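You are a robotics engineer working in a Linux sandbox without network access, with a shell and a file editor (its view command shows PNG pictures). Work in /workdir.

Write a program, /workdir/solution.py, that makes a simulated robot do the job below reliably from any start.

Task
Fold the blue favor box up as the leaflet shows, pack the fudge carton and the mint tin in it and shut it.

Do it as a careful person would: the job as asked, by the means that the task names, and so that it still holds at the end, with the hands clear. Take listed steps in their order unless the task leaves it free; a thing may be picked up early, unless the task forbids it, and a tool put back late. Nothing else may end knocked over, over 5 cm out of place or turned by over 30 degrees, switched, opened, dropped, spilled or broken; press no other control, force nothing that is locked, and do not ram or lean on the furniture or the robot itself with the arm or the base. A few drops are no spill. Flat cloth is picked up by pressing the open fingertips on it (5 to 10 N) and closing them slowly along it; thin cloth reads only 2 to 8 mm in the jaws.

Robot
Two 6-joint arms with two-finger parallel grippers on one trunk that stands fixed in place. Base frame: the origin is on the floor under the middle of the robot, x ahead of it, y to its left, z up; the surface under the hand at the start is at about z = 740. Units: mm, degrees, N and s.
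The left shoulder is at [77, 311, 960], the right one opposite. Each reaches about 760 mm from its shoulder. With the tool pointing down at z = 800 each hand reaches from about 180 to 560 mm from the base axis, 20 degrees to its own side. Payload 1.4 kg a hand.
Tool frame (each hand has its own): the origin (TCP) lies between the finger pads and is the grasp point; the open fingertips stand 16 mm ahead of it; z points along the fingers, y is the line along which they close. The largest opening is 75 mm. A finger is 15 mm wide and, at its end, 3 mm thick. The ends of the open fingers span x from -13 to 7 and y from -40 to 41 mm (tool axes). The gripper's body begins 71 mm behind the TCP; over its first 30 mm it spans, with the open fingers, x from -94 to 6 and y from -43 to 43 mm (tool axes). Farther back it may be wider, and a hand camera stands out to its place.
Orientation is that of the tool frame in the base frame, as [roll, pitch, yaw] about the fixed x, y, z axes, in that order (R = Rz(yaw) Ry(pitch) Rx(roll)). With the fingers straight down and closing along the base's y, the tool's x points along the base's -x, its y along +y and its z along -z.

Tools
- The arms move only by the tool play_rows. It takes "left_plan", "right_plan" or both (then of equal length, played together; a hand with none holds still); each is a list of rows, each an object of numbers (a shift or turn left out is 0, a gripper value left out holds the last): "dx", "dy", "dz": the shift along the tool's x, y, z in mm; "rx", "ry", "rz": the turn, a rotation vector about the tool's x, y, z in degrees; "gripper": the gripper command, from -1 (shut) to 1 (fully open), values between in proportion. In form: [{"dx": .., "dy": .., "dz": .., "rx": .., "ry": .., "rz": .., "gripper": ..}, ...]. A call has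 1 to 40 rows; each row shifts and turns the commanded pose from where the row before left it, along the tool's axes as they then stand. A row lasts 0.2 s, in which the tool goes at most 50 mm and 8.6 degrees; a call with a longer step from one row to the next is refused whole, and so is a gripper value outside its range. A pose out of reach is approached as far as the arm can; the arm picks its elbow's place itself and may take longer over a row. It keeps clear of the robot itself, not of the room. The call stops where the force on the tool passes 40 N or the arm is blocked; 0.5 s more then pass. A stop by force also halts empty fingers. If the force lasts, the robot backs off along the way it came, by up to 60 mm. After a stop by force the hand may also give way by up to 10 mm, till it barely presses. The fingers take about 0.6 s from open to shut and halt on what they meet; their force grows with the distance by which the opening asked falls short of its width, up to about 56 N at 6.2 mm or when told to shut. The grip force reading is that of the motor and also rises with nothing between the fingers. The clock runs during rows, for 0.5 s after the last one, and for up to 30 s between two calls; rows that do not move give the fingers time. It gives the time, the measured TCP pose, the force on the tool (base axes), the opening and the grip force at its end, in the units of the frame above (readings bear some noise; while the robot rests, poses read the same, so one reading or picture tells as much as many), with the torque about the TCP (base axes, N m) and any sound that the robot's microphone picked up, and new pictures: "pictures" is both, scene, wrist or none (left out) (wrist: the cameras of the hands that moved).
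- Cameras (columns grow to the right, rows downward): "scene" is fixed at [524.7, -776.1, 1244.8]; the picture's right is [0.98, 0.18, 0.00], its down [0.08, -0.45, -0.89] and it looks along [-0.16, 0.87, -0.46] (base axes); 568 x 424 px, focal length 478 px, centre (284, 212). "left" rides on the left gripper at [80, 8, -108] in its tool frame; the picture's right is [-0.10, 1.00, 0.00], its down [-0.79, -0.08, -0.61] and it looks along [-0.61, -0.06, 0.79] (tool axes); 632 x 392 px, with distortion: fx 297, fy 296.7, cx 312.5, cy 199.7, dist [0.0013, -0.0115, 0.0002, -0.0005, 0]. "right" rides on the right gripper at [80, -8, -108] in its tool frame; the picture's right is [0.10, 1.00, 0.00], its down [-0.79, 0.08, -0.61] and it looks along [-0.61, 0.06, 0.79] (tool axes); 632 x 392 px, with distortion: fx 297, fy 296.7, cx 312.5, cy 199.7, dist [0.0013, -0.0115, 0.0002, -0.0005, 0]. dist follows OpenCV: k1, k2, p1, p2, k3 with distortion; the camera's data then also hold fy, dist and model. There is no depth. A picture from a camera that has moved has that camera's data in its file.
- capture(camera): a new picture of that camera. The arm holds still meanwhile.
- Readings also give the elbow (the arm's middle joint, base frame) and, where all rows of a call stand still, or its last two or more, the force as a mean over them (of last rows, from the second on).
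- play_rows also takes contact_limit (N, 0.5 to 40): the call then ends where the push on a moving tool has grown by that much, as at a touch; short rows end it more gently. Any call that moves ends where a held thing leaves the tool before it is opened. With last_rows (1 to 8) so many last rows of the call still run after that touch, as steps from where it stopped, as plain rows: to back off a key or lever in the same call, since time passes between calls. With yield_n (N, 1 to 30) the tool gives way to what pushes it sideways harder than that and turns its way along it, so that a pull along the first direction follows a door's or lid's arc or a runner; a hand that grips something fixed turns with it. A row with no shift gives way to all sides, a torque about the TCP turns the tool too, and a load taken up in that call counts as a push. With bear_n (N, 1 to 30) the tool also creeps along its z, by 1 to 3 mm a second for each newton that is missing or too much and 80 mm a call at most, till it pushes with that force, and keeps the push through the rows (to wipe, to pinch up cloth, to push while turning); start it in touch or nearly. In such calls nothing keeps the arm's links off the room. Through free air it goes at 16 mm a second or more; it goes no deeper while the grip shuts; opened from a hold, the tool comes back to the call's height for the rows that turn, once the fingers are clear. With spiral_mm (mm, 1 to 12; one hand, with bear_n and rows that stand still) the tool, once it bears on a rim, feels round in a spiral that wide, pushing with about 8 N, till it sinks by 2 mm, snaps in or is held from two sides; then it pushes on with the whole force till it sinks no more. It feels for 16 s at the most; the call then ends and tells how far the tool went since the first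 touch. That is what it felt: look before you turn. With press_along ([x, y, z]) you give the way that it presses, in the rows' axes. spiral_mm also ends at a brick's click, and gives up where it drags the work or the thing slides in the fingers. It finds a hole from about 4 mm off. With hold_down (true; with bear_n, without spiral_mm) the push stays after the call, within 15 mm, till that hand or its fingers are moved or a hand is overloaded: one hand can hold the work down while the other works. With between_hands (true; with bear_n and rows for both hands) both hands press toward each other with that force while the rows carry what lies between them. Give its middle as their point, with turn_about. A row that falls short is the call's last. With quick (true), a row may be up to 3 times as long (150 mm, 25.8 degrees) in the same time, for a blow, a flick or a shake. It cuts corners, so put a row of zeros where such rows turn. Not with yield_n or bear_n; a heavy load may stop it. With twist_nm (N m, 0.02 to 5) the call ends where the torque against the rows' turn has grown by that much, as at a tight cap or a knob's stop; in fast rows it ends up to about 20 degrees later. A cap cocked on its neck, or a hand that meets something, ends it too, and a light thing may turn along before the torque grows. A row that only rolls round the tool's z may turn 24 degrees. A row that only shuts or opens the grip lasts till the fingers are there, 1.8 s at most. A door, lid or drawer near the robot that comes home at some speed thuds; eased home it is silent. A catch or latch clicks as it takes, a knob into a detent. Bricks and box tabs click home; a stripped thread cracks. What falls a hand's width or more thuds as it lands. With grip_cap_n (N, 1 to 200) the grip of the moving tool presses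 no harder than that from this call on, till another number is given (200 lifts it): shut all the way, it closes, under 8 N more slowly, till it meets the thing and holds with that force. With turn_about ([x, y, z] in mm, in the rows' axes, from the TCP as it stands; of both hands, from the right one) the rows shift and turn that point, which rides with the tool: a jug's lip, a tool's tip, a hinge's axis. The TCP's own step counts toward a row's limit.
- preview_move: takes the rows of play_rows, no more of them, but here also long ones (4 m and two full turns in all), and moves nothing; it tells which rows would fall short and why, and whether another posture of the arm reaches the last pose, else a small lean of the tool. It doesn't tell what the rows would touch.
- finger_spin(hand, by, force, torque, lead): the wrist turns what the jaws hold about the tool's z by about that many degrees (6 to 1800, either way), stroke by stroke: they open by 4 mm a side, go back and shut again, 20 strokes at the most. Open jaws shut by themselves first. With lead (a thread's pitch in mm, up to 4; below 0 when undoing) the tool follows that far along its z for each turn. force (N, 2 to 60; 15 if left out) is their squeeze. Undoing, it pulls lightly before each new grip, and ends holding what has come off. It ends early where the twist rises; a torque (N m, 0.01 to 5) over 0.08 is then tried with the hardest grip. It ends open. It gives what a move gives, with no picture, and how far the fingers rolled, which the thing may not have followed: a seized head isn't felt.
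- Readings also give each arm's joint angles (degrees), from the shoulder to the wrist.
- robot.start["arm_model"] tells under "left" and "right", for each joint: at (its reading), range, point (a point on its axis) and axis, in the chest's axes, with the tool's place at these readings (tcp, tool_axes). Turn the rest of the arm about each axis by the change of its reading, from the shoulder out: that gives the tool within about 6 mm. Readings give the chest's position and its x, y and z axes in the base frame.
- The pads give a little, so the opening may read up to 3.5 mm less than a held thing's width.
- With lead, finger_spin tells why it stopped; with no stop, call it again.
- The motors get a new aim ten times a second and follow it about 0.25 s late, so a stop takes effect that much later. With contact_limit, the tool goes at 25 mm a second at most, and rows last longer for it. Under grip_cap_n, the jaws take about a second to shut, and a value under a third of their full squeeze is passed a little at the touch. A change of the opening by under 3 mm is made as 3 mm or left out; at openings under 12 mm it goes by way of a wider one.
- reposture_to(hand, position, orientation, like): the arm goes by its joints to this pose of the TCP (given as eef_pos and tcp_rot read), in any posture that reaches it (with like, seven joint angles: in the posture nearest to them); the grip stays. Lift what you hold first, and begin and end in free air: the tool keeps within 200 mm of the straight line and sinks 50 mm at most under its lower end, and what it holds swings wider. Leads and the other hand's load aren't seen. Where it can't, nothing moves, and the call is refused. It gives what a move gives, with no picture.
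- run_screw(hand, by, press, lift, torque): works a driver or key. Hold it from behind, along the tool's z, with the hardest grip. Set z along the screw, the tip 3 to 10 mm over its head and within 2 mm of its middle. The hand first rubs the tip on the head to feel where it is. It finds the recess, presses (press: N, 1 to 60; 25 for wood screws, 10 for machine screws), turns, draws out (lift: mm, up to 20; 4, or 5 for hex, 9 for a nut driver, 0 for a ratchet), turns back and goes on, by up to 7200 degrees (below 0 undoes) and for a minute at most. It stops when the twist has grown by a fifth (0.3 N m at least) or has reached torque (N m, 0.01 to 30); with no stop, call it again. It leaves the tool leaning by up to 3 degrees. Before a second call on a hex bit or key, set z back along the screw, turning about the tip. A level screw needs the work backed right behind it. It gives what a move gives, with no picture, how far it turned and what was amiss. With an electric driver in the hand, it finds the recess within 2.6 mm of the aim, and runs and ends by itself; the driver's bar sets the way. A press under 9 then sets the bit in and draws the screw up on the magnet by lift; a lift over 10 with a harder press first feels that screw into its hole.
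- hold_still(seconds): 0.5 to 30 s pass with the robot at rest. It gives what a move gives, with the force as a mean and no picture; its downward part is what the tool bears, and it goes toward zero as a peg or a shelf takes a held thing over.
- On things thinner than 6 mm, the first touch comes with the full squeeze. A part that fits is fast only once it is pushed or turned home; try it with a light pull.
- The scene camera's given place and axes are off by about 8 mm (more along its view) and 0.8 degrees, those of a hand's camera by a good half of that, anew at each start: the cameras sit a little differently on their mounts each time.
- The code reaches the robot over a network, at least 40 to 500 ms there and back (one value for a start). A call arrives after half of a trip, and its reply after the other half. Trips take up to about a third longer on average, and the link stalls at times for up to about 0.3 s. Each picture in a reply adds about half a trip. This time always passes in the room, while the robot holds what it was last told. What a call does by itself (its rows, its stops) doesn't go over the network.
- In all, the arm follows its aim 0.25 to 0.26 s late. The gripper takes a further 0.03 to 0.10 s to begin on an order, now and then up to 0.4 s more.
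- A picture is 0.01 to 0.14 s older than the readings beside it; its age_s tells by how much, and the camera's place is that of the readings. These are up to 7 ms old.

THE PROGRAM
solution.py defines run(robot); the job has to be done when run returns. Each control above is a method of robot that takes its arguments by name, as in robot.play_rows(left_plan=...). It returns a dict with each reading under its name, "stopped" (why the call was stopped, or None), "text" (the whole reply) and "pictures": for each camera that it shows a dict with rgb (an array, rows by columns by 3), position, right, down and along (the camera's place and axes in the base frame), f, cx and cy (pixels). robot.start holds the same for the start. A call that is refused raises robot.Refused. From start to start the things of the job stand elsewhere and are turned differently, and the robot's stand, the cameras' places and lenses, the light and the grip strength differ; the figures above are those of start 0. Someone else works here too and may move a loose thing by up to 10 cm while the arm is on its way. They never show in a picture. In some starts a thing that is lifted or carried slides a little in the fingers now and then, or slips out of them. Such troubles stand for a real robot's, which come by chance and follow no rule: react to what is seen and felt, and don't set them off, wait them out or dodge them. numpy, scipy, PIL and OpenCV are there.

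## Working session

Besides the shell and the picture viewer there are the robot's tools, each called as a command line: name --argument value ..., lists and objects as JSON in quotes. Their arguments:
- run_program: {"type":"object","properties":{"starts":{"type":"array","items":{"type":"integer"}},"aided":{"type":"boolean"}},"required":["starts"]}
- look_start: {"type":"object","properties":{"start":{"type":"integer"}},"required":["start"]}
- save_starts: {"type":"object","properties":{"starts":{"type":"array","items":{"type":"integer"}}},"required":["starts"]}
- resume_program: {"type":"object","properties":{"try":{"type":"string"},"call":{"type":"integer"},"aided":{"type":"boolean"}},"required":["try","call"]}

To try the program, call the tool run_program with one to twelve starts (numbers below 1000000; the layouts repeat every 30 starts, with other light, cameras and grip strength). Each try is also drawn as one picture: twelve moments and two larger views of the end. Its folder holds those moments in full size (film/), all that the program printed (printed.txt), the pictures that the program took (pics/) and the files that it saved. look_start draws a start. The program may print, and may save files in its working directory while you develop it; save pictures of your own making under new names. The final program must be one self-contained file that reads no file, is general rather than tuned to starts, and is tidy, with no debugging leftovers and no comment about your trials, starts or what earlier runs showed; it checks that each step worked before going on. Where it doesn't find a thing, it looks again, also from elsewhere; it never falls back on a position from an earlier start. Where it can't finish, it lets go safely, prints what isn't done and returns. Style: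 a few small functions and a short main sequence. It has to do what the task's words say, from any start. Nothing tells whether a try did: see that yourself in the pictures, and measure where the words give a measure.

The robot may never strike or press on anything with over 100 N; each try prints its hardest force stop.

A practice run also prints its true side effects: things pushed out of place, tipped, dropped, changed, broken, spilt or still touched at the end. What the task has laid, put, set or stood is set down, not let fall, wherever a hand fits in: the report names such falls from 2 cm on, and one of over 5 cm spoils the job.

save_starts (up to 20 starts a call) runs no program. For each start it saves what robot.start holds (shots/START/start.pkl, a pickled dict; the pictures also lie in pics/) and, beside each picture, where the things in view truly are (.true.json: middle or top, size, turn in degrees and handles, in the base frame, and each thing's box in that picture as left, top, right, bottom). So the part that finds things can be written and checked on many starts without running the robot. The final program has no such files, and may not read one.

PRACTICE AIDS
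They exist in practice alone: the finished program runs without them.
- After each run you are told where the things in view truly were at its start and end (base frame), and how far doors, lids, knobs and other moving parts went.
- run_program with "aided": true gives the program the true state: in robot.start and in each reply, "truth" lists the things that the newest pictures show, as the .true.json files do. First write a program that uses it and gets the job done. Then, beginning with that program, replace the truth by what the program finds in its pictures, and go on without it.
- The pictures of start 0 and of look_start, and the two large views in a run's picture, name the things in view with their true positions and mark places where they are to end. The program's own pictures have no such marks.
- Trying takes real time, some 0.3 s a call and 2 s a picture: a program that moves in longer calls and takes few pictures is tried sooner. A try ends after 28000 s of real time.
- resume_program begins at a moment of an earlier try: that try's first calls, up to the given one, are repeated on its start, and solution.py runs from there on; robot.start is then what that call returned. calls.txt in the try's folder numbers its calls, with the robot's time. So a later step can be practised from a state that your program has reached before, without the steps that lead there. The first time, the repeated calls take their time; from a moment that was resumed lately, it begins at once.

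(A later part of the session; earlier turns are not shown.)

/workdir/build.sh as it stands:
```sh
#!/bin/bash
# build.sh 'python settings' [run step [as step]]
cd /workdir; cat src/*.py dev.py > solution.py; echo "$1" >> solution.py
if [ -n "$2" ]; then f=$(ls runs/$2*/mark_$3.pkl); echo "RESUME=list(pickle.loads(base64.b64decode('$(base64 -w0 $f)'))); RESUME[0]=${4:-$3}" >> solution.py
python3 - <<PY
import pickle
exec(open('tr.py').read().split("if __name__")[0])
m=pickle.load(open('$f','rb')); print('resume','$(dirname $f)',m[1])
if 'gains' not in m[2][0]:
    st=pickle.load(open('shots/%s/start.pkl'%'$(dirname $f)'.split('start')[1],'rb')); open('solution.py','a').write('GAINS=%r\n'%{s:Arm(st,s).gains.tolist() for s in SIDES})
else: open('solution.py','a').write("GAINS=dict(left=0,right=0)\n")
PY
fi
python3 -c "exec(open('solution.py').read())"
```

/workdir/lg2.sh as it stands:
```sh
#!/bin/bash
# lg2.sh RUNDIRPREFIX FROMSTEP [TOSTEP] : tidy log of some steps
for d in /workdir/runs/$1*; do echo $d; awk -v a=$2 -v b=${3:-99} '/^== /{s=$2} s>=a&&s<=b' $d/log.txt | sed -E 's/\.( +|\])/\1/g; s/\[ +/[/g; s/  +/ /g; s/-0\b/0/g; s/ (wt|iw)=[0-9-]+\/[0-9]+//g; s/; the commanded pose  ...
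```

run_program --starts '[12,14,15,16]' --aided true

```text
start 12: the program ran to its end; ended at 1280 s after 596 calls; force stops 0; side effects: none; picture: runs/103_start12/film.png
truly, at the start (base frame, mm): blue favor box middle [319.0, -27.0, 741.0], turned -84.0 degrees; fudge carton middle [300.0, 165.0, 749.0], turned -170.0 degrees; blue favor box inside top [321.0, -26.0, 743.0], turned -84.0 degrees; mint tin middle [465.0, -220.0, 749.0], turned -120.0 degrees; blue favor box left side middle [307.0, 85.0, 741.0], turned to -0.0 degrees (shut 90.0, open 0.0); blue favor box right side middle [332.0, -138.0, 741.0], turned to -0.0 degrees (shut 90.0, open 0.0); blue favor box left back ear middle [393.0, 94.0, 741.0], turned to 0.0 degrees (shut 90.0, open 0.0); blue favor box right back ear middle [418.0, -128.0, 741.0], turned to 0.0 degrees (shut 90.0, open 0.0); blue favor box left front ear middle [220.0, 75.0, 741.0], turned to -0.0 degrees (shut 90.0, open 0.0); blue favor box right front ear middle [245.0, -148.0, 741.0], turned to -0.0 degrees (shut 90.0, open 0.0); blue favor box back wall middle [406.0, -17.0, 741.0], turned to -0.0 degrees (shut 90.0, open 0.0); blue favor box front wall middle [233.0, -37.0, 741.0], turned to -0.0 degrees (shut 90.0, open 0.0); blue favor box left lid wing middle [479.0, 93.0, 741.0], turned to 0.0 degrees (shut 90.0, open 0.0); blue favor box right lid wing middle [502.0, -107.0, 741.0], turned to 0.0 degrees (shut 90.0, open 0.0); blue favor box wall top middle [204.0, -40.0, 741.0], turned to -0.0 degrees (shut 90.0, open 0.0); blue favor box inner wall middle [176.0, -43.0, 741.0], turned to -0.0 degrees (shut 90.0, open 0.0)
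truly, at the end (base frame, mm): blue favor box middle [341.0, 41.0, 741.0], turned -174.0 degrees; blue favor box wall top middle [335.0, 99.0, 792.0], turned to 94.1 degrees (shut 90.0, open 0.0); blue favor box front wall middle [335.0, 102.0, 767.0], turned to 89.5 degrees (shut 90.0, open 0.0); blue favor box lid flap middle [336.0, 91.0, 770.0], turned to 86.4 degrees (shut 90.0, open 0.0); blue favor box inner wall middle [335.0, 95.0, 767.0], turned to 85.1 degrees (shut 90.0, open 0.0); blue favor box back wall middle [348.0, -22.0, 767.0], turned to 87.6 degrees (shut 90.0, open 0.0); blue favor box lid middle [342.0, 34.0, 792.0], turned to 93.3 degrees (shut 90.0, open 0.0); blue favor box left lid wing middle [422.0, 45.0, 773.0], turned to 94.9 degrees (shut 90.0, open 0.0); blue favor box left side middle [427.0, 50.0, 767.0], turned to 91.5 degrees (shut 90.0, open 0.0); blue favor box right lid wing middle [262.0, 27.0, 773.0], turned to 93.6 degrees (shut 90.0, open 0.0); blue favor box right side middle [256.0, 31.0, 767.0], turned to 90.7 degrees (shut 90.0, open 0.0); leaflet middle [786.0, -155.0, 873.0], turned -88.0 degrees
truly, parts that move: blue favor box left side turns from 90 (shut) to 0 (open) degrees: -0 at the start, -0 to 157.3 on the way, 91.5 at the end; blue favor box right side turns from 90 (shut) to 0 (open) degrees: -0 at the start, -0 to 147.7 on the way, 90.7 at the end; blue favor box left back ear turns from 90 (shut) to 0 (open) degrees: 0 at the start, -66.9 to 146.6 on the way, 89.5 at the end; blue favor box right back ear turns from 90 (shut) to 0 (open) degrees: 0 at the start, -31.9 to 147.4 on the way, 89.5 at the end; blue favor box left front ear turns from 90 (shut) to 0 (open) degrees: -0 at the start, -64 to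 149.6 on the way, 89.6 at the end; blue favor box right front ear turns from 90 (shut) to 0 (open) degrees: -0 at the start, -32 to 150 on the way, 89.6 at the end; blue favor box back wall turns from 90 (shut) to 0 (open) degrees: -0 at the start, -4.1 to 90.5 on the way, 87.6 at the end; blue favor box front wall turns from 90 (shut) to 0 (open) degrees: -0 at the start, -0.1 to 90.5 on the way, 89.5 at the end
Trouble while trying to set the fudge carton aside: the fudge carton is not where it was
The box is folded, packed and shut.

start 14: the program ran to its end; ended at 1355 s after 592 calls; force stops 0; side effects: none; picture: runs/103_start14/film.png
truly, at the start (base frame, mm): blue favor box middle [352.0, -76.0, 741.0], turned -73.0 degrees; fudge carton middle [467.0, 298.0, 749.0], turned 135.0 degrees; blue favor box inside top [354.0, -75.0, 743.0], turned -73.0 degrees; mint tin middle [435.0, -275.0, 749.0], turned 44.0 degrees; blue favor box left side middle [319.0, 32.0, 741.0], turned to -0.0 degrees (shut 90.0, open 0.0); blue favor box right side middle [386.0, -183.0, 741.0], turned to -0.0 degrees (shut 90.0, open 0.0); blue favor box right front ear middle [302.0, -209.0, 741.0], turned to -0.0 degrees (shut 90.0, open 0.0); blue favor box left back ear middle [402.0, 57.0, 741.0], turned to 0.0 degrees (shut 90.0, open 0.0); blue favor box left front ear middle [235.0, 5.0, 741.0], turned to -0.0 degrees (shut 90.0, open 0.0); blue favor box right back ear middle [469.0, -156.0, 741.0], turned to 0.0 degrees (shut 90.0, open 0.0); blue favor box left lid wing middle [487.0, 72.0, 741.0], turned to 0.0 degrees (shut 90.0, open 0.0); blue favor box front wall middle [269.0, -102.0, 741.0], turned to -0.0 degrees (shut 90.0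, open 0.0); blue favor box back wall middle [436.0, -49.0, 741.0], turned to -0.0 degrees (shut 90.0, open 0.0); blue favor box wall top middle [242.0, -110.0, 741.0], turned to -0.0 degrees (shut 90.0, open 0.0); blue favor box inner wall middle [214.0, -119.0, 741.0], turned to -0.0 degrees (shut 90.0, open 0.0); blue favor box lid middle [514.0, -25.0, 741.0], turned to -0.0 degrees (shut 90.0, open 0.0)
truly, at the end (base frame, mm): blue favor box wall top middle [341.0, 96.0, 793.0], turned to 84.9 degrees (shut 90.0, open 0.0); blue favor box front wall middle [341.0, 99.0, 767.0], turned to 89.5 degrees (shut 90.0, open 0.0); blue favor box inner wall middle [342.0, 92.0, 768.0], turned to 94.2 degrees (shut 90.0, open 0.0); blue favor box lid flap middle [343.0, 88.0, 767.0], turned to 85.4 degrees (shut 90.0, open 0.0); blue favor box back wall middle [358.0, -24.0, 767.0], turned to 87.7 degrees (shut 90.0, open 0.0); blue favor box lid middle [350.0, 31.0, 790.0], turned to 94.4 degrees (shut 90.0, open 0.0); blue favor box left lid wing middle [430.0, 44.0, 772.0], turned to 93.3 degrees (shut 90.0, open 0.0); blue favor box left side middle [435.0, 50.0, 767.0], turned to 90.9 degrees (shut 90.0, open 0.0); blue favor box right lid wing middle [271.0, 22.0, 772.0], turned to 96.2 degrees (shut 90.0, open 0.0); blue favor box right side middle [264.0, 26.0, 767.0], turned to 90.1 degrees (shut 90.0, open 0.0); leaflet middle [772.0, -40.0, 873.0], turned -110.0 degrees
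truly, parts that move: blue favor box left side turns from 90 (shut) to 0 (open) degrees: -0 at the start, -0 to 156.8 on the way, 90.9 at the end; blue favor box right side turns from 90 (shut) to 0 (open) degrees: -0 at the start, -0 to 157.2 on the way, 90.1 at the end; blue favor box right front ear turns from 90 (shut) to 0 (open) degrees: -0 at the start, -63.3 to 149.4 on the way, 89.6 at the end; blue favor box left back ear turns from 90 (shut) to 0 (open) degrees: 0 at the start, -65 to 146.6 on the way, 89.5 at the end; blue favor box left front ear turns from 90 (shut) to 0 (open) degrees: -0 at the start, -62.9 to 150.4 on the way, 89.6 at the end; blue favor box right back ear turns from 90 (shut) to 0 (open) degrees: 0 at the start, -66.7 to 148.8 on the way, 89.5 at the end; blue favor box left lid wing turns from 90 (shut) to 0 (open) degrees: 0 at the start, 0 to 157.3 on the way, 93.3 at the end; blue favor box front wall turns from 90 (shut) to 0 (open) degrees: -0 at the start, -0 to 90.5 on the way, 89.5 at the end
The box is folded, packed and shut.

start 15: the program ran to its end; ended at 1268 s after 586 calls; force stops 0; side effects: none; picture: runs/103_start15/film.png
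truly, at the start (base frame, mm): blue favor box middle [364.0, 48.0, 741.0], turned -87.0 degrees; fudge carton middle [456.0, 378.0, 749.0], turned 118.0 degrees; blue favor box inside top [365.0, 48.0, 743.0], turned -87.0 degrees; mint tin middle [474.0, -160.0, 749.0], turned 130.0 degrees; three-shaped numeral middle [399.0, 944.0, 748.0], turned -83.0 degrees
truly, at the end (base frame, mm): blue favor box wall top middle [347.0, 100.0, 792.0], turned to 93.6 degrees (shut 90.0, open 0.0); blue favor box front wall middle [346.0, 103.0, 767.0], turned to 89.5 degrees (shut 90.0, open 0.0); blue favor box inner wall middle [347.0, 96.0, 767.0], turned to 85.6 degrees (shut 90.0, open 0.0); blue favor box lid flap middle [348.0, 91.0, 768.0], turned to 85.7 degrees (shut 90.0, open 0.0); blue favor box back wall middle [360.0, -21.0, 767.0], turned to 87.6 degrees (shut 90.0, open 0.0); blue favor box lid middle [354.0, 34.0, 791.0], turned to 94.0 degrees (shut 90.0, open 0.0); blue favor box left lid wing middle [434.0, 45.0, 772.0], turned to 93.6 degrees (shut 90.0, open 0.0); blue favor box left side middle [438.0, 51.0, 767.0], turned to 91.3 degrees (shut 90.0, open 0.0); blue favor box right lid wing middle [274.0, 28.0, 772.0], turned to 96.3 degrees (shut 90.0, open 0.0); blue favor box right side middle [267.0, 32.0, 767.0], turned to 90.1 degrees (shut 90.0, open 0.0); leaflet middle [770.0, 83.0, 873.0], turned -96.0 degrees
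truly, parts that move: blue favor box left side turns from 90 (shut) to 0 (open) degrees: -0 at the start, -0 to 156.5 on the way, 91.3 at the end; blue favor box left back ear turns from 90 (shut) to 0 (open) degrees: 0 at the start, -63.8 to 147.4 on the way, 89.5 at the end; blue favor box right side turns from 90 (shut) to 0 (open) degrees: -0 at the start, -0 to 156.7 on the way, 90.1 at the end; blue favor box left front ear turns from 90 (shut) to 0 (open) degrees: -0 at the start, -62.6 to 151.2 on the way, 89.6 at the end; blue favor box right back ear turns from 90 (shut) to 0 (open) degrees: 0 at the start, -64.5 to 149.3 on the way, 89.5 at the end; blue favor box back wall turns from 90 (shut) to 0 (open) degrees: -0 at the start, -2.3 to 90.5 on the way, 87.6 at the end; blue favor box right front ear turns from 90 (shut) to 0 (open) degrees: -0 at the start, -63.1 to 149.7 on the way, 89.6 at the end; blue favor box front wall turns from 90 (shut) to 0 (open) degrees: -0 at the start, -0 to 90.6 on the way, 89.5 at the end
The box is folded, packed and shut.

start 16: the program ran to its end; ended at 1799 s after 855 calls; force stops 0; side effects: fv box lid is still touched; picture: runs/103_start16/film.png
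truly, at the start (base frame, mm): blue favor box middle [315.0, -37.0, 741.0], turned -87.0 degrees; fudge carton middle [431.0, 257.0, 749.0], turned -7.0 degrees; blue favor box inside top [317.0, -37.0, 743.0], turned -87.0 degrees; mint tin middle [370.0, -269.0, 749.0], turned -18.0 degrees; blue favor box left side middle [309.0, 75.0, 741.0], turned to -0.0 degrees (shut 90.0, open 0.0); blue favor box left back ear middle [396.0, 79.0, 741.0], turned to 0.0 degrees (shut 90.0, open 0.0); blue favor box left front ear middle [222.0, 70.0, 741.0], turned to -0.0 degrees (shut 90.0, open 0.0); blue favor box back wall middle [402.0, -33.0, 741.0], turned to -0.0 degrees (shut 90.0, open 0.0); blue favor box left lid wing middle [482.0, 73.0, 741.0], turned to 0.0 degrees (shut 90.0, open 0.0); blue favor box right side middle [321.0, -149.0, 741.0], turned to -0.0 degrees (shut 90.0, open 0.0); blue favor box front wall middle [228.0, -42.0, 741.0], turned to -0.0 degrees (shut 90.0, open 0.0); blue favor box right front ear middle [234.0, -154.0, 741.0], turned to -0.0 degrees (shut 90.0, open 0.0); blue favor box wall top middle [199.0, -44.0, 741.0], turned to -0.0 degrees (shut 90.0, open 0.0); blue favor box right back ear middle [408.0, -144.0, 741.0], turned to 0.0 degrees (shut 90.0, open 0.0); blue favor box inner wall middle [171.0, -45.0, 741.0], turned to -0.0 degrees (shut 90.0, open 0.0); blue favor box lid middle [484.0, -28.0, 741.0], turned to -0.0 degrees (shut 90.0, open 0.0)
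truly, at the end (base frame, mm): blue favor box middle [355.0, 84.0, 741.0], turned -174.0 degrees; fudge carton middle [392.0, 84.0, 752.0], turned -85.0 degrees; blue favor box inside top [355.0, 82.0, 743.0], turned -174.0 degrees; mint tin middle [317.0, 65.0, 752.0], turned 97.0 degrees; blue favor box lid flap middle [357.0, 67.0, 887.0], turned to 80.8 degrees (shut 90.0, open 0.0); blue favor box lid middle [362.0, 25.0, 840.0], turned to 47.0 degrees (shut 90.0, open 0.0); blue favor box left lid wing middle [441.0, 52.0, 836.0], turned to 91.9 degrees (shut 90.0, open 0.0); blue favor box right lid wing middle [280.0, 34.0, 836.0], turned to 96.2 degrees (shut 90.0, open 0.0); blue favor box wall top middle [349.0, 142.0, 793.0], turned to 86.2 degrees (shut 90.0, open 0.0); blue favor box back wall middle [363.0, 13.0, 765.0], turned to 66.4 degrees (shut 90.0, open 0.0); blue favor box left back ear middle [419.0, 32.0, 767.0], turned to 88.5 degrees (shut 90.0, open 0.0); blue favor box right back ear middle [304.0, 19.0, 767.0], turned to 88.4 degrees (shut 90.0, open 0.0); blue favor box inner wall middle [349.0, 138.0, 768.0], turned to 92.9 degrees (shut 90.0, open 0.0); blue favor box front wall middle [348.0, 146.0, 767.0], turned to 89.5 degrees (shut 90.0, open 0.0); blue favor box left side middle [441.0, 94.0, 767.0], turned to 90.7 degrees (shut 90.0, open 0.0); blue favor box right side middle [269.0, 74.0, 767.0], turned to 90.3 degrees (shut 90.0, open 0.0)
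truly, parts that move: blue favor box left side turns from 90 (shut) to 0 (open) degrees: -0 at the start, -0 to 148.1 on the way, 90.7 at the end; blue favor box left back ear turns from 90 (shut) to 0 (open) degrees: 0 at the start, -33.6 to 146.7 on the way, 88.5 at the end; blue favor box left front ear turns from 90 (shut) to 0 (open) degrees: -0 at the start, -33.7 to 150.6 on the way, 89.6 at the end; blue favor box back wall turns from 90 (shut) to 0 (open) degrees: -0 at the start, -3.4 to 90.5 on the way, 66.4 at the end; blue favor box left lid wing turns from 90 (shut) to 0 (open) degrees: 0 at the start, 0 to 156.2 on the way, 91.9 at the end; blue favor box right side turns from 90 (shut) to 0 (open) degrees: -0 at the start, -0 to 153 on the way, 90.3 at the end; blue favor box front wall turns from 90 (shut) to 0 (open) degrees: -0 at the start, -0 to 90.6 on the way, 89.5 at the end; blue favor box right front ear turns from 90 (shut) to 0 (open) degrees: -0 at the start, -51.6 to 149.6 on the way, 89.6 at the end
The job is not finished: could not fold the back wall and the lid and the lid flap.
```

```bash
cd /workdir && ./lg2.sh 103_start16 14; cat runs/103_start16/printed.txt
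```

```text
/workdir/runs/103_start16
== 14 fold the back wall call 475 t 1020
 #477 step lr ok 0.76 [361 35 459] err [-3 0 0] bw=0/0 2s
 #479 hold lr ok 0.84 [359 35 459] err [-5 0 0] 1s
 #483 raise_back r ok 0.80 [359 35 459] err [-6 0 0] 0s
 #496 step lr ok 0.90 [361 37 459] err [-4 1 0] bw=33/33 2s
== 15 pack the fudge carton call 496 t 1073
 #498 pack lr ok 0.89 [361 36 459] err [-4 0 0] 1s
 #502 find fudge carton l 11 [330 416 180] err [-6 4] z 1 off 
 #505 find fudge carton l 11 [330 414 180] err [-6 2] z 1 off 
 #513 find fudge carton l 4 [397 35 99] err [-6 1] z -1 off [-3 0]
 #520 pack lr ok 0.91 [360 37 459] err [-5 1 0] 1s
 #522 find fudge carton l 1 [396 38 99] err [-5 -3] z -2 off 
 #522 find fudge carton r 12 [396 42 99] err [-5 1] z -2 off 
== 16 pack the mint tin call 522 t 1117
 #524 pack lr ok 0.90 [360 37 459] err [-5 1 0] 1s
 #528 find mint tin r 12 [331 -418 180] err [-6 -2] z 1 off 
 #531 find mint tin r 13 [332 -418 180] err [-5 -2] z 1 off 
 #540 find mint tin r 0 [0 0 0] err [-333 -31] z 0 off [-22 328]
 #547 pack lr ok 0.90 [359 37 459] err [-6 1 0] 1s
 #549 find mint tin l 23 [324 27 45] err [-6 0] z -2 off 
== 17 fold the back wall and the lid and the lid flap call 549 t 1163
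 #551 step lr ok 0.84 [360 38 459] err [-5 2 0] bw=29/33 lid=5/0 lf=56/59 4s
 #553 lower_lid l ok 0.62 [360 37 459] err [-5 1 0] lid=5/0 0s
 #587 step lr ok 0.85 [357 56 451] err [-5 0 0] bw=48/49 lid=40/40 lf=72/72 4s
 #590 carry l ok 0.85 [357 57 451] err [-5 1 0] 0s
 #599 bring lr ok 0.74 [364 34 458] err [-4 2 0] 1s
 #601 lower_lid l ok 0.70 [363 33 458] err [-5 1 0] 0s
 #635 step lr ok 0.60 [357 56 455] err [-7 0 0] bw=46/49 lid=52/40 lf=76/74 rlw=102/97 4s
 #637 lower_lid l ok 0.68 [357 58 455] err [-7 2 0] 0s
 #671 step lr ok 0.85 [354 85 451] err [-5 1 0] bw=46/49 lid=43/40 lf=74/76 4s
 #674 carry l ok 0.87 [354 85 451] err [-5 1 0] 0s
 #683 bring lr ok 0.78 [364 34 458] err [-5 1 0] 1s
 #685 lower_lid l ok 0.69 [364 34 458] err [-5 1 0] 0s
 #719 step lr ok 0.85 [363 51 453] err [-4 0 0] bw=47/49 lid=43/40 lf=74/76 4s
 #721 lower_lid l ok 0.64 [363 52 453] err [-4 1 0] 0s
 #755 step lr ok 0.83 [358 90 447] err [-5 2 0] bw=47/49 lid=43/40 lf=76/77 4s
 #758 carry l ok 0.87 [358 89 447] err [-5 1 0] 0s
 #767 bring lr ok 0.78 [363 35 458] err [-5 2 0] 1s
 #769 lower_lid l ok 0.69 [364 35 458] err [-4 2 0] 0s
 #803 step lr ok 0.83 [368 141 432] err [-4 0 0] bw=48/71 lid=43/41 lf=78/80 4s
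 #806 carry l ok 0.89 [368 142 432] err [-4 1 0] bw=49/71 0s
 #815 bring lr ok 0.79 [361 34 459] err [-4 1 1] 1s
 #817 lower_lid l ok 0.64 [361 34 458] err [-4 1 0] 0s
 TROUBLE #849 could not fold the back wall and the lid and the lid flap ['fold:1276', 'attempt:1370']
END call 855 t 1799.3 pics 131
The job is not finished: could not fold the back wall and the lid and the lid flap.
```

View /workdir/runs/103_start16/film.png

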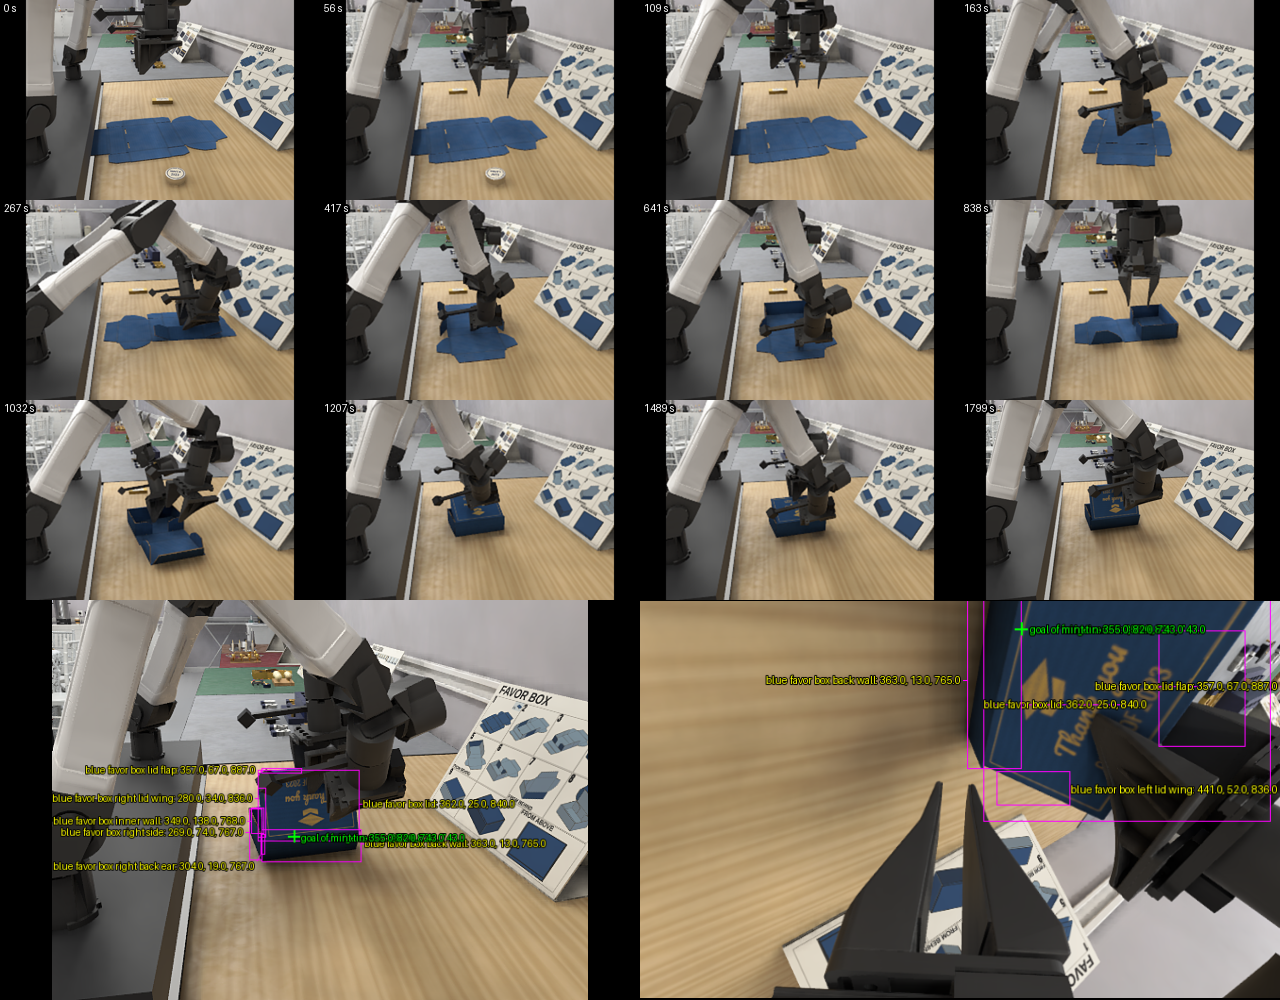

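```bash
cd /workdir && ./build.sh "VERB=2; KEEP=1; TRIES=2; WATCH=('lower_lid','tuck_flap','shut')" 103_start16 17
```

```text
resume runs/103_start16 549
```

resume_program --try "103_start16" --call 549 --aided true

```text
start 16: the program ran to its end; ended at 1326 s after 78 calls; force stops 0; side effects: fv box lid is still touched; picture: runs/104_start16/film.png
truly, at the start (base frame, mm): blue favor box middle [315.0, -37.0, 741.0], turned -87.0 degrees; fudge carton middle [431.0, 257.0, 749.0], turned -7.0 degrees; blue favor box inside top [317.0, -37.0, 743.0], turned -87.0 degrees; mint tin middle [370.0, -269.0, 749.0], turned -18.0 degrees; blue favor box left side middle [309.0, 75.0, 741.0], turned to -0.0 degrees (shut 90.0, open 0.0); blue favor box left back ear middle [396.0, 79.0, 741.0], turned to 0.0 degrees (shut 90.0, open 0.0); blue favor box left front ear middle [222.0, 70.0, 741.0], turned to -0.0 degrees (shut 90.0, open 0.0); blue favor box back wall middle [402.0, -33.0, 741.0], turned to -0.0 degrees (shut 90.0, open 0.0); blue favor box left lid wing middle [482.0, 73.0, 741.0], turned to 0.0 degrees (shut 90.0, open 0.0); blue favor box right side middle [321.0, -149.0, 741.0], turned to -0.0 degrees (shut 90.0, open 0.0); blue favor box front wall middle [228.0, -42.0, 741.0], turned to -0.0 degrees (shut 90.0, open 0.0); blue favor box right front ear middle [234.0, -154.0, 741.0], turned to -0.0 degrees (shut 90.0, open 0.0); blue favor box wall top middle [199.0, -44.0, 741.0], turned to -0.0 degrees (shut 90.0, open 0.0); blue favor box right back ear middle [408.0, -144.0, 741.0], turned to 0.0 degrees (shut 90.0, open 0.0); blue favor box inner wall middle [171.0, -45.0, 741.0], turned to -0.0 degrees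 (shut 90.0, open 0.0); blue favor box lid middle [484.0, -28.0, 741.0], turned to -0.0 degrees (shut 90.0, open 0.0)
truly, at the end (base frame, mm): blue favor box middle [355.0, 78.0, 741.0], turned -177.0 degrees; fudge carton middle [392.0, 78.0, 752.0], turned -87.0 degrees; mint tin middle [320.0, 71.0, 752.0], turned 93.0 degrees; blue favor box lid flap middle [355.0, 87.0, 874.0], turned to 77.0 degrees (shut 90.0, open 0.0); blue favor box lid middle [358.0, 35.0, 837.0], turned to 51.9 degrees (shut 90.0, open 0.0); blue favor box left lid wing middle [438.0, 56.0, 828.0], turned to 92.5 degrees (shut 90.0, open 0.0); blue favor box wall top middle [352.0, 136.0, 793.0], turned to 84.9 degrees (shut 90.0, open 0.0); blue favor box right lid wing middle [277.0, 47.0, 828.0], turned to 96.7 degrees (shut 90.0, open 0.0); blue favor box inner wall middle [352.0, 132.0, 768.0], turned to 94.3 degrees (shut 90.0, open 0.0); blue favor box front wall middle [352.0, 139.0, 767.0], turned to 89.5 degrees (shut 90.0, open 0.0); blue favor box back wall middle [359.0, 9.0, 766.0], turned to 73.8 degrees (shut 90.0, open 0.0); blue favor box left back ear middle [416.0, 22.0, 766.0], turned to 89.0 degrees (shut 90.0, open 0.0); blue favor box left side middle [441.0, 82.0, 767.0], turned to 91.0 degrees (shut 90.0, open 0.0); blue favor box right back ear middle [301.0, 16.0, 767.0], turned to 88.8 degrees (shut 90.0, open 0.0); blue favor box right side middle [269.0, 73.0, 767.0], turned to 90.5 degrees (shut 90.0, open 0.0); leaflet middle [774.0, 26.0, 873.0], turned -84.0 degrees
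truly, parts that move: blue favor box left side turns from 90 (shut) to 0 (open) degrees: -0 at the start, -0 to 148.1 on the way, 91 at the end; blue favor box left back ear turns from 90 (shut) to 0 (open) degrees: 0 at the start, -33.6 to 146.7 on the way, 89 at the end; blue favor box left front ear turns from 90 (shut) to 0 (open) degrees: -0 at the start, -33.7 to 150.6 on the way, 89.6 at the end; blue favor box back wall turns from 90 (shut) to 0 (open) degrees: -0 at the start, -3.4 to 90.5 on the way, 73.8 at the end; blue favor box left lid wing turns from 90 (shut) to 0 (open) degrees: 0 at the start, 0 to 156.2 on the way, 92.5 at the end; blue favor box right side turns from 90 (shut) to 0 (open) degrees: -0 at the start, -0 to 153 on the way, 90.5 at the end; blue favor box front wall turns from 90 (shut) to 0 (open) degrees: -0 at the start, -0 to 90.5 on the way, 89.5 at the end; blue favor box right front ear turns from 90 (shut) to 0 (open) degrees: -0 at the start, -51.6 to 149.6 on the way, 89.6 at the end
The job is not finished: could not fold the back wall and the lid and the lid flap.
```

```bash
cd /workdir && ./lg2.sh 104 17
```

```text
/workdir/runs/104_start16
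== 17 fold the back wall and the lid and the lid flap call 549 t 0
 #551 step lr ok 0.85 [360 38 459] err [-5 2 0] bw=29/33 lid=5/0 lf=56/59 5s
 552 lower_lid:4 l[-6 105 72] d[-6 1 -3] w0 F[0 1 4] fw=90 wt=82 iw=97 bw=33 lf=59 ls=91 lfe=90 lbe=87 llw=93 rs=91 rfe=90 rbe=88 rlw=97 
 #553 lower_lid l ok 0.66 [360 37 459] err [-5 1 0] lid=5/0 0s
 554 lower_lid:6 r[-26 -220 46] d[-6 3 -7] w0 F[-2 4 1] 
 556 lower_lid:8 l[5 103 64] d[5 -1 2] w0 F[-3 1 4] r[-21 -122 53] d[-1 1 0] w0 F[1 0 -3] 
 557 lower_lid:9 l[6 103 50] d[6 -1 -6] w0 F[-3 5 14] wt=84 iw=95 
 558 lower_lid:12 r[-21 -34 131] d[-1 2 3] w0 F[-1 -1 -4] bw=73 lid=6 
 559 lower_lid:12 r[-21 15 129] d[-1 1 -2] w0 F[-5 -3 0] bw=90 lid=12 rbe=90 
 560 lower_lid:12 r[-23 42 115] d[-3 -2 -5] w0 F[-5 -5 3] lid=34 
 561 lower_lid:12 r[-23 61 96] d[-3 -3 -5] w0 F[-5 -3 3] lid=56 
 563 lower_lid:13 r[-22 62 97] d[-2 -2 -4] w0 F[0 -1 -2] 
 564 lower_lid:14 l[5 163 69] d[5 -2 -1] w0 F[-1 -3 -4] BOX[0 1 0 0]
 565 lower_lid:15 l[6 163 115] d[6 -2 0] w0 F[-1 -2 -4] lid=54 
 568 lower_lid:16 r[-19 46 83] d[1 2 2] w0 F[0 1 4] lid=57 lbe=90 BOX[0 0 0 -1]
 570 tuck_flap:9 l[1 101 117] d[1 2 0] w46 F[-4 4 -1] 
 571 tuck_flap:10 l[1 99 92] d[1 1 -1] w46 F[1 -1 3] lid=62 lf=66 
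 572 tuck_flap:12 r[-3 -26 44] d[-3 -4 0] w0 F[1 0 3] 
 574 tuck_flap:13 r[1 -3 44] d[1 0 0] w0 F[-5 -1 2] 
 575 tuck_flap:15 l[2 94 91] d[2 0 1] w46 F[4 -4 0] r[1 -2 44] d[1 1 0] w0 F[-4 -3 2] lf=78 
 576 tuck_flap:15 l[1 88 84] d[1 -1 -3] w46 F[0 4 4] r[1 -1 43] d[1 2 -1] w0 F[-3 -5 2] lf=97 
 577 tuck_flap:15 l[1 80 83] d[1 -3 1] w46 F[-6 9 2] r[1 -1 44] d[1 2 0] w0 F[-6 -6 2] lf=114 BOX[1 0 0 0]
 578 tuck_flap:15 l[1 81 78] d[1 -5 4] w46 F[4 -1 0] r[1 -1 44] d[1 2 0] w0 F[-4 -5 2] lid=67 lf=118 BOX[0 1 0 0]
 579 tuck_flap:15 l[2 82 71] d[2 -7 5] w46 F[4 -1 0] r[1 0 44] d[1 3 0] w0 F[-3 -6 2] lid=68 
 580 tuck_flap:17 l[5 77 74] d[5 -12 12] w45 F[-4 7 6] r[1 -1 43] d[1 2 -1] w0 F[-3 -4 3] lid=65 lf=130 BOX[1 1 0 -1]
 581 tuck_flap:17 l[5 81 73] d[5 -13 14] w52 F[-4 5 8] r[1 -1 43] d[1 2 -1] w0 F[-3 -2 1] lid=67 lf=119 
 582 shut:9 l[5 81 73] d[5 -13 20] w52 F[-4 7 13] 
 584 shut:11 r[4 -62 122] d[4 -2 2] w0 F[0 1 -3] bw=85 lid=72 
 585 shut:12 l[2 87 113] d[6 -4 3] w50 F[2 0 -4] bw=82 lid=55 lf=73 BOX[-1 2 0 1]
 #587 step lr ok 0.87 [359 52 454] err [-4 0 0] bw=49/49 lid=39/39 lf=71/71 4s
 588 lower_lid:4 l[0 101 74] d[0 -3 -1] w0 F[0 1 3] bw=49 lid=39 lf=71 lbe=88 rbe=88 BOX[-2 11 0 -4]
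 #589 lower_lid l ok 0.70 [358 53 454] err [-5 1 0] 0s
 590 lower_lid:6 r[-33 -160 110] d[-13 -2 -9] w0 F[0 -1 3] 
 592 lower_lid:8 l[6 103 61] d[6 -1 -1] w0 F[4 0 -4] r[-21 -59 118] d[-1 0 -1] w0 F[-4 -2 2] 
 593 lower_lid:9 l[4 103 50] d[4 -1 -6] w0 F[-1 0 15] 
 594 lower_lid:12 r[-22 15 124] d[-2 4 0] w0 F[-4 -3 1] bw=69 lid=47 
 595 lower_lid:12 r[-23 55 104] d[-3 0 -5] w0 F[-4 -4 3] bw=82 lid=59 
 596 lower_lid:12 r[-23 58 102] d[-3 -1 -5] w0 F[-4 -3 3] 
 597 lower_lid:12 r[-23 64 96] d[-3 0 -4] w0 F[-4 -4 2] bw=86 lid=63 
 599 lower_lid:13 r[-23 65 97] d[-3 1 -4] w0 F[1 -1 -3] 
 600 lower_lid:14 l[-2 165 69] d[-2 0 -1] w0 F[-3 -2 2] 
 601 lower_lid:15 l[-2 165 114] d[-2 0 -1] w0 F[0 0 -3] 
 604 lower_lid:16 r[-20 46 81] d[0 2 0] w0 F[3 3 -2] bw=84 lid=69 
 606 tuck_flap:9 l[-2 101 116] d[-2 1 -1] w46 F[-6 4 -1] 
 607 tuck_flap:10 l[6 96 93] d[6 -3 0] w46 F[-1 -1 4] 
 608 tuck_flap:12 r[-2 -23 46] d[-2 -1 2] w0 F[1 0 2] 
 610 tuck_flap:13 r[1 -4 43] d[1 -1 -1] w0 F[-1 -1 3] bw=88 lid=63 lbe=90 
 611 tuck_flap:15 l[6 92 90] d[6 -3 0] w46 F[6 -4 0] r[-1 -2 42] d[-1 1 -2] w0 F[1 -2 2] lf=83 BOX[0 1 0 0]
 612 tuck_flap:15 l[6 83 89] d[6 -6 3] w46 F[0 2 3] r[-1 0 42] d[-1 3 -2] w0 F[0 -5 4] lf=104 BOX[0 2 0 -1]
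 613 tuck_flap:15 l[6 75 87] d[6 -9 4] w47 F[-6 8 1] r[-1 0 42] d[-1 3 -2] w0 F[1 -4 4] lf=122 
 614 tuck_flap:15 l[7 75 79] d[7 -11 5] w47 F[4 -3 0] r[-3 2 42] d[-3 5 -2] w0 F[1 -4 3] lf=124 BOX[0 2 0 -1]
 615 tuck_flap:15 l[8 76 74] d[8 -12 8] w46 F[4 -2 0] r[-2 3 42] d[-2 6 -2] w0 F[0 -4 4] lf=127 
 616 tuck_flap:17 l[9 71 76] d[9 -17 13] w46 F[-4 5 6] r[-2 3 42] d[-2 6 -2] w0 F[0 -1 1] lf=135 BOX[0 1 0 0]
 617 tuck_flap:17 l[9 75 74] d[9 -19 15] w53 F[-5 4 7] r[-1 1 42] d[-1 4 -2] w0 F[1 -1 2] bw=86 lid=65 lf=127 
 618 shut:9 l[8 72 74] d[8 -22 21] w53 F[-4 6 13] bw=84 lid=67 
 620 shut:11 r[2 -59 123] d[2 1 3] w0 F[0 1 -3] BOX[1 -1 0 0]
 621 shut:12 l[0 90 113] d[4 -2 3] w52 F[1 1 -3] bw=77 lid=53 lf=94 BOX[-7 21 0 1]
 TROUBLE #621 could not fold the back wall and the lid and the lid flap ['fold:1276', 'attempt:1370']
END call 627 t 1325.9 pics 4
```

```bash
cd /workdir && grep -l "tuck_flap:15" runs/*/log.txt | tail -8; for r in $(grep -l "tuck_flap:15" runs/*/log.txt | tail -6 | head -5); do d=$(basename $(dirname $r)); ./lg2.sh $d 17 | grep -E "runs|tuck_flap:1[057]|shut:|step" | head -12 | cut -c1-150; done
```

```text
runs/094_start2/log.txt
runs/095_start5/log.txt
runs/095_start7/log.txt
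runs/100_start10/log.txt
runs/100_start11/log.txt
runs/100_start8/log.txt
runs/100_start9/log.txt
runs/104_start16/log.txt
/workdir/runs/095_start7
 #524 step lr ok 0.84 [358 43 460] err [-5 0 0] bw=27/33 lid=9/0 lf=55/59 4s
 544 tuck_flap:15 l[0 100 95] d[0 2 2] w46 F[-2 0 3] lid=60 lf=63 
 547 tuck_flap:17 r[1 -4 42] d[1 -1 -2] w0 F[-4 -2 2] 
 #560 step lr ok 0.86 [360 45 458] err [-4 -3 0] bw=93/88 lid=84/94 lf=86/85 5s
/workdir/runs/100_start10
 #545 step lr ok 0.84 [357 42 460] err [5 2 0] bw=25/30 lid=7/0 lf=53/56 4s
 565 tuck_flap:15 l[-3 100 90] d[-3 1 -4] w46 F[0 0 4] lid=64 
 568 tuck_flap:17 r[2 -4 44] d[2 -1 0] w0 F[-5 -1 3] 
 #581 step lr ok 0.86 [362 47 456] err [6 0 0] bw=93/88 lid=84/96 lf=86/84 4s
/workdir/runs/100_start11
 #550 step lr ok 0.87 [355 52 459] err [-12 3 0] bw=28/32 lid=7/0 lf=55/59 4s
 570 tuck_flap:15 l[-1 97 94] d[-1 -2 0] w46 F[0 0 4] lid=60 lf=65 
 573 tuck_flap:17 r[2 -3 46] d[2 0 2] w0 F[1 -1 3] 
 #586 step lr ok 0.84 [354 54 458] err [-13 2 0] bw=93/88 lid=84/93 lf=86/86 4s
/workdir/runs/100_start8
 #540 step lr ok 0.88 [353 42 99] err [-3 2 0] bw=28/32 lid=6/0 lf=56/58 4s
 560 tuck_flap:15 l[-1 99 91] d[-1 1 -3] w46 F[-1 0 4] lid=63 lf=63 
 563 tuck_flap:17 r[2 -3 44] d[2 0 0] w0 F[-5 -2 2] 
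 #576 step lr ok 0.86 [354 43 98] err [-3 0 0] bw=94/88 lid=83/93 lf=86/87 4s
/workdir/runs/100_start9
 #542 step lr ok 0.86 [358 40 98] err [-3 -2 -1] bw=28/32 lid=7/0 lf=56/59 4s
 562 tuck_flap:15 l[-5 102 92] d[-5 4 -2] w46 F[-1 -1 4] lid=63 BOX[-1 -1 0 0]
 565 tuck_flap:17 r[3 -4 43] d[3 -1 -1] w0 F[-5 -3 2] BOX[0 1 0 0]
 #578 step lr ok 0.85 [362 44 96] err [-3 -5 0] bw=91/88 lid=85/95 lf=86/85 4s
```

```bash
cd /workdir && for d in 095_start7 100_start10 100_start11 100_start8 100_start9; do ./lg2.sh $d 17 | grep -E "runs|tuck_flap:2[02]|shut:|step" | head -12 | cut -c1-150; done
```

```text
/workdir/runs/095_start7
 #524 step lr ok 0.84 [358 43 460] err [-5 0 0] bw=27/33 lid=9/0 lf=55/59 4s
 #560 step lr ok 0.86 [360 45 458] err [-4 -3 0] bw=93/88 lid=84/94 lf=86/85 5s
/workdir/runs/100_start10
 #545 step lr ok 0.84 [357 42 460] err [5 2 0] bw=25/30 lid=7/0 lf=53/56 4s
 #581 step lr ok 0.86 [362 47 456] err [6 0 0] bw=93/88 lid=84/96 lf=86/84 4s
/workdir/runs/100_start11
 #550 step lr ok 0.87 [355 52 459] err [-12 3 0] bw=28/32 lid=7/0 lf=55/59 4s
 #586 step lr ok 0.84 [354 54 458] err [-13 2 0] bw=93/88 lid=84/93 lf=86/86 4s
/workdir/runs/100_start8
 #540 step lr ok 0.88 [353 42 99] err [-3 2 0] bw=28/32 lid=6/0 lf=56/58 4s
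 #576 step lr ok 0.86 [354 43 98] err [-3 0 0] bw=94/88 lid=83/93 lf=86/87 4s
/workdir/runs/100_start9
 #542 step lr ok 0.86 [358 40 98] err [-3 -2 -1] bw=28/32 lid=7/0 lf=56/59 4s
 #578 step lr ok 0.85 [362 44 96] err [-3 -5 0] bw=91/88 lid=85/95 lf=86/85 4s
```

```bash
cd /workdir && for d in 095_start7 100_start10 100_start11 100_start8 100_start9; do ./lg2.sh $d 17 | grep -E "runs|tuck_flap|shut" | tail -n +1 | cut -c1-150; done
```

```text
/workdir/runs/095_start7
 543 tuck_flap:14 l[1 101 118] d[1 1 1] w46 F[-4 4 -2] 
 544 tuck_flap:15 l[0 100 95] d[0 2 2] w46 F[-2 0 3] lid=60 lf=63 
 545 tuck_flap:16 r[-1 -27 43] d[-1 -5 -1] w0 F[1 1 2] 
 547 tuck_flap:17 r[1 -4 42] d[1 -1 -2] w0 F[-4 -2 2] 
 548 tuck_flap:19 l[1 94 90] d[1 0 0] w46 F[4 -4 0] r[0 -2 42] d[0 1 -2] w0 F[-5 -4 3] bw=88 lid=63 lf=77 
 549 tuck_flap:19 l[0 87 87] d[0 -1 0] w46 F[-1 3 2] r[0 -1 43] d[0 2 -1] w0 F[-5 -5 2] lf=96 
 550 tuck_flap:19 l[0 81 84] d[0 -3 2] w46 F[-5 8 2] r[1 0 43] d[1 3 -1] w0 F[-5 -6 3] lf=111 
 551 tuck_flap:19 l[0 82 79] d[0 -4 5] w46 F[3 -1 1] r[1 0 43] d[1 3 -1] w0 F[-4 -5 2] bw=90 lid=66 lf=114 
 552 tuck_flap:19 l[1 87 69] d[1 -2 3] w46 F[5 -2 0] r[0 0 42] d[0 3 -2] w0 F[-4 -5 2] lid=71 lf=111 
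 553 tuck_flap:21 l[2 85 70] d[2 -3 7] w46 F[-4 8 5] r[0 0 42] d[0 3 -2] w0 F[-4 -5 4] lf=114 BOX[1 1 0 -1]
 554 tuck_flap:21 l[2 90 65] d[2 -4 6] w53 F[-4 4 3] r[1 -1 42] d[1 2 -2] w0 F[-3 -3 2] lid=78 lf=98 
 555 tuck_flap:21 l[2 92 51] d[2 -2 -1] w52 F[-5 6 4] r[1 0 42] d[1 3 -2] w0 F[-3 -2 2] lid=94 lf=86 BOX[-1 1 0 0]
 557 tuck_flap:23 r[3 -64 120] d[3 -4 0] w0 F[2 1 -4] 
 558 tuck_flap:24 l[-2 90 112] d[3 -1 2] w52 F[1 1 -4] bw=88 
/workdir/runs/100_start10
 564 tuck_flap:14 l[2 98 120] d[2 -2 3] w46 F[-3 5 -1] 
 565 tuck_flap:15 l[-3 100 90] d[-3 1 -4] w46 F[0 0 4] lid=64 
 566 tuck_flap:16 r[2 -26 46] d[2 -4 2] w0 F[1 1 3] 
 568 tuck_flap:17 r[2 -4 44] d[2 -1 0] w0 F[-5 -1 3] 
 569 tuck_flap:19 l[-3 96 86] d[-3 2 -4] w46 F[3 -4 1] r[2 -1 45] d[2 2 1] w0 F[-4 -4 3] lf=69 
 570 tuck_flap:19 l[-3 91 82] d[-3 2 -4] w46 F[1 2 5] r[2 -1 44] d[2 2 0] w0 F[-6 -4 3] lf=83 
 571 tuck_flap:19 l[3 79 86] d[3 -4 4] w46 F[-5 8 2] r[2 0 45] d[2 3 1] w0 F[-3 -6 3] bw=86 lf=108 BOX[4 3 0 -3]
 572 tuck_flap:19 l[2 85 74] d[2 -2 1] w46 F[4 -1 1] r[2 1 45] d[2 4 1] w0 F[-3 -5 2] bw=88 lid=71 
 573 tuck_flap:19 l[2 86 67] d[2 -2 1] w46 F[3 0 0] r[3 1 45] d[3 4 1] w0 F[-3 -6 2] lid=76 lf=106 
 574 tuck_flap:21 l[3 84 69] d[3 -4 6] w46 F[-3 8 5] r[3 1 45] d[3 4 1] w0 F[-4 -5 2] lf=112 
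 575 tuck_flap:21 l[3 88 65] d[3 -6 6] w51 F[-3 6 4] r[3 0 44] d[3 3 0] w0 F[-4 -1 1] lid=79 lf=96 
 576 tuck_flap:21 l[2 92 50] d[2 -2 -3] w53 F[-2 5 4] r[3 1 45] d[3 4 1] w0 F[-4 -1 2] lid=96 lf=84 BOX[0 1 0 0]
 578 tuck_flap:23 r[2 -65 120] d[2 -5 0] w0 F[-1 1 -2] 
 579 tuck_flap:24 l[-1 90 117] d[3 -1 7] w53 F[0 0 -3] 
/workdir/runs/100_start11
 569 tuck_flap:14 l[-4 100 116] d[-4 0 -1] w45 F[-6 4 0] 
 570 tuck_flap:15 l[-1 97 94] d[-1 -2 0] w46 F[0 0 4] lid=60 lf=65 
 571 tuck_flap:16 r[-2 -25 47] d[-2 -3 3] w0 F[0 0 2] 
 573 tuck_flap:17 r[2 -3 46] d[2 0 2] w0 F[1 -1 3] 
 574 tuck_flap:19 l[-2 95 84] d[-2 0 -6] w46 F[3 -2 2] r[1 -2 44] d[1 1 0] w0 F[1 -3 3] lid=66 lf=73 
 575 tuck_flap:19 l[-2 89 81] d[-2 0 -5] w46 F[1 3 4] r[1 -2 44] d[1 1 0] w0 F[0 -4 3] lf=90 
 576 tuck_flap:19 l[-2 83 83] d[-2 -1 1] w46 F[-3 8 2] r[1 -2 44] d[1 1 0] w0 F[0 -5 4] lid=64 lf=104 
 577 tuck_flap:19 l[-3 84 67] d[-3 -3 -6] w46 F[3 0 0] r[1 -2 44] d[1 1 0] w0 F[1 -5 5] lid=74 lf=109 
 578 tuck_flap:19 l[-3 85 60] d[-3 -4 -6] w46 F[4 -1 -1] r[1 -1 44] d[1 2 0] w0 F[1 -5 4] lid=79 
 579 tuck_flap:21 l[-2 87 65] d[-2 -1 2] w46 F[-5 8 4] r[1 -2 44] d[1 1 0] w0 F[1 -3 3] lid=76 lf=102 
 580 tuck_flap:21 l[-1 91 60] d[-1 -3 1] w52 F[-4 3 2] r[1 -2 44] d[1 1 0] w0 F[1 -1 3] lid=82 lf=96 BOX[0 1 0 0]
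 581 tuck_flap:21 l[-1 92 52] d[-1 -2 -1] w52 F[-3 4 4] r[0 -2 43] d[0 1 -1] w0 F[1 -1 3] lid=91 lf=89 
 583 tuck_flap:23 r[-1 -64 120] d[-1 -4 0] w0 F[0 1 -4] BOX[0 1 0 0]
 584 tuck_flap:24 l[-3 94 105] d[1 2 -5] w52 F[2 0 -4] bw=88 lid=93 lf=86 
/workdir/runs/100_start8
 559 tuck_flap:14 l[-2 104 114] d[-2 4 -3] w46 F[-4 5 0] 
 560 tuck_flap:15 l[-1 99 91] d[-1 1 -3] w46 F[-1 0 4] lid=63 lf=63 
 561 tuck_flap:16 r[-2 -25 42] d[-2 -3 -2] w0 F[0 0 2] 
 563 tuck_flap:17 r[2 -3 44] d[2 0 0] w0 F[-5 -2 2] 
 564 tuck_flap:19 l[-1 93 90] d[-1 -2 0] w46 F[4 -3 1] r[1 -1 44] d[1 2 0] w0 F[-5 -3 2] lf=77 
 565 tuck_flap:19 l[0 87 82] d[0 -2 -4] w47 F[-1 3 3] r[1 -1 44] d[1 2 0] w0 F[-1 -4 2] lid=66 lf=97 
 566 tuck_flap:19 l[-1 83 79] d[-1 -1 -3] w47 F[-4 7 2] r[1 -1 45] d[1 2 1] w0 F[-2 -5 3] lf=107 
 567 tuck_flap:19 l[-1 82 79] d[-1 -5 5] w47 F[4 -1 1] r[1 -1 45] d[1 2 1] w0 F[-1 -5 2] lid=68 lf=111 
 568 tuck_flap:19 l[-1 85 71] d[-1 -4 5] w47 F[4 0 0] r[2 0 44] d[2 3 0] w0 F[-3 -4 3] lid=73 lf=109 
 569 tuck_flap:21 l[0 88 63] d[0 0 1] w47 F[-2 7 4] r[1 0 44] d[1 3 0] w0 F[-1 -3 3] lid=79 lf=104 
 570 tuck_flap:21 l[-1 92 57] d[-1 -2 -2] w52 F[-5 3 2] r[1 -1 44] d[1 2 0] w0 F[-1 -1 2] lid=86 lf=93 
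 571 tuck_flap:21 l[0 92 52] d[0 -2 0] w52 F[-4 4 7] r[1 -1 44] d[1 2 0] w0 F[-2 -1 2] lid=92 lf=89 
 573 tuck_flap:23 r[1 -61 121] d[1 -1 1] w0 F[0 2 -3] 
 574 tuck_flap:24 l[0 93 115] d[4 2 5] w52 F[1 0 -4] bw=88 lf=87 
/workdir/runs/100_start9
 561 tuck_flap:14 l[1 99 118] d[1 -1 1] w46 F[1 0 -3] 
 562 tuck_flap:15 l[-5 102 92] d[-5 4 -2] w46 F[-1 -1 4] lid=63 BOX[-1 -1 0 0]
 563 tuck_flap:16 r[-3 -23 45] d[-3 -1 1] w0 F[0 0 3] 
 565 tuck_flap:17 r[3 -4 43] d[3 -1 -1] w0 F[-5 -3 2] BOX[0 1 0 0]
 566 tuck_flap:19 l[-5 99 85] d[-5 5 -5] w46 F[4 -3 1] r[2 -3 42] d[2 0 -2] w0 F[-4 -3 3] lid=66 lf=62 BOX[0 1 0 1]
 567 tuck_flap:19 l[-5 91 83] d[-5 3 -3] w46 F[1 2 4] r[2 -2 43] d[2 1 -1] w0 F[-5 -6 4] lf=84 
 568 tuck_flap:19 l[-2 81 84] d[-2 -2 1] w46 F[-5 9 2] r[3 -1 42] d[3 2 -2] w0 F[-5 -6 2] lid=64 lf=107 BOX[2 1 0 -1]
 569 tuck_flap:19 l[-4 87 71] d[-4 1 -2] w46 F[4 -2 1] r[3 -1 43] d[3 2 -1] w0 F[-5 -5 2] lid=70 lf=104 BOX[0 1 0 0]
 570 tuck_flap:19 l[-3 90 65] d[-3 1 -1] w46 F[4 -1 0] r[3 0 43] d[3 3 -1] w0 F[-3 -6 2] lid=75 lf=101 
 571 tuck_flap:21 l[1 88 66] d[1 0 4] w46 F[-5 7 5] r[3 0 43] d[3 3 -1] w0 F[-4 -4 2] lid=76 lf=104 BOX[2 1 0 -2]
 572 tuck_flap:21 l[2 90 61] d[2 -4 2] w52 F[-5 5 2] r[3 0 43] d[3 3 -1] w0 F[-2 -2 1] bw=89 lid=83 lf=95 
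 573 tuck_flap:21 l[2 92 51] d[2 -2 -2] w52 F[-5 6 4] r[3 0 43] d[3 3 -1] w0 F[-3 -2 2] lid=94 lf=86 BOX[0 1 0 0]
 575 tuck_flap:23 r[0 -60 118] d[0 0 -2] w0 F[-1 1 -4] 
 576 tuck_flap:24 l[-2 91 111] d[3 0 1] w52 F[1 2 -3] 
```

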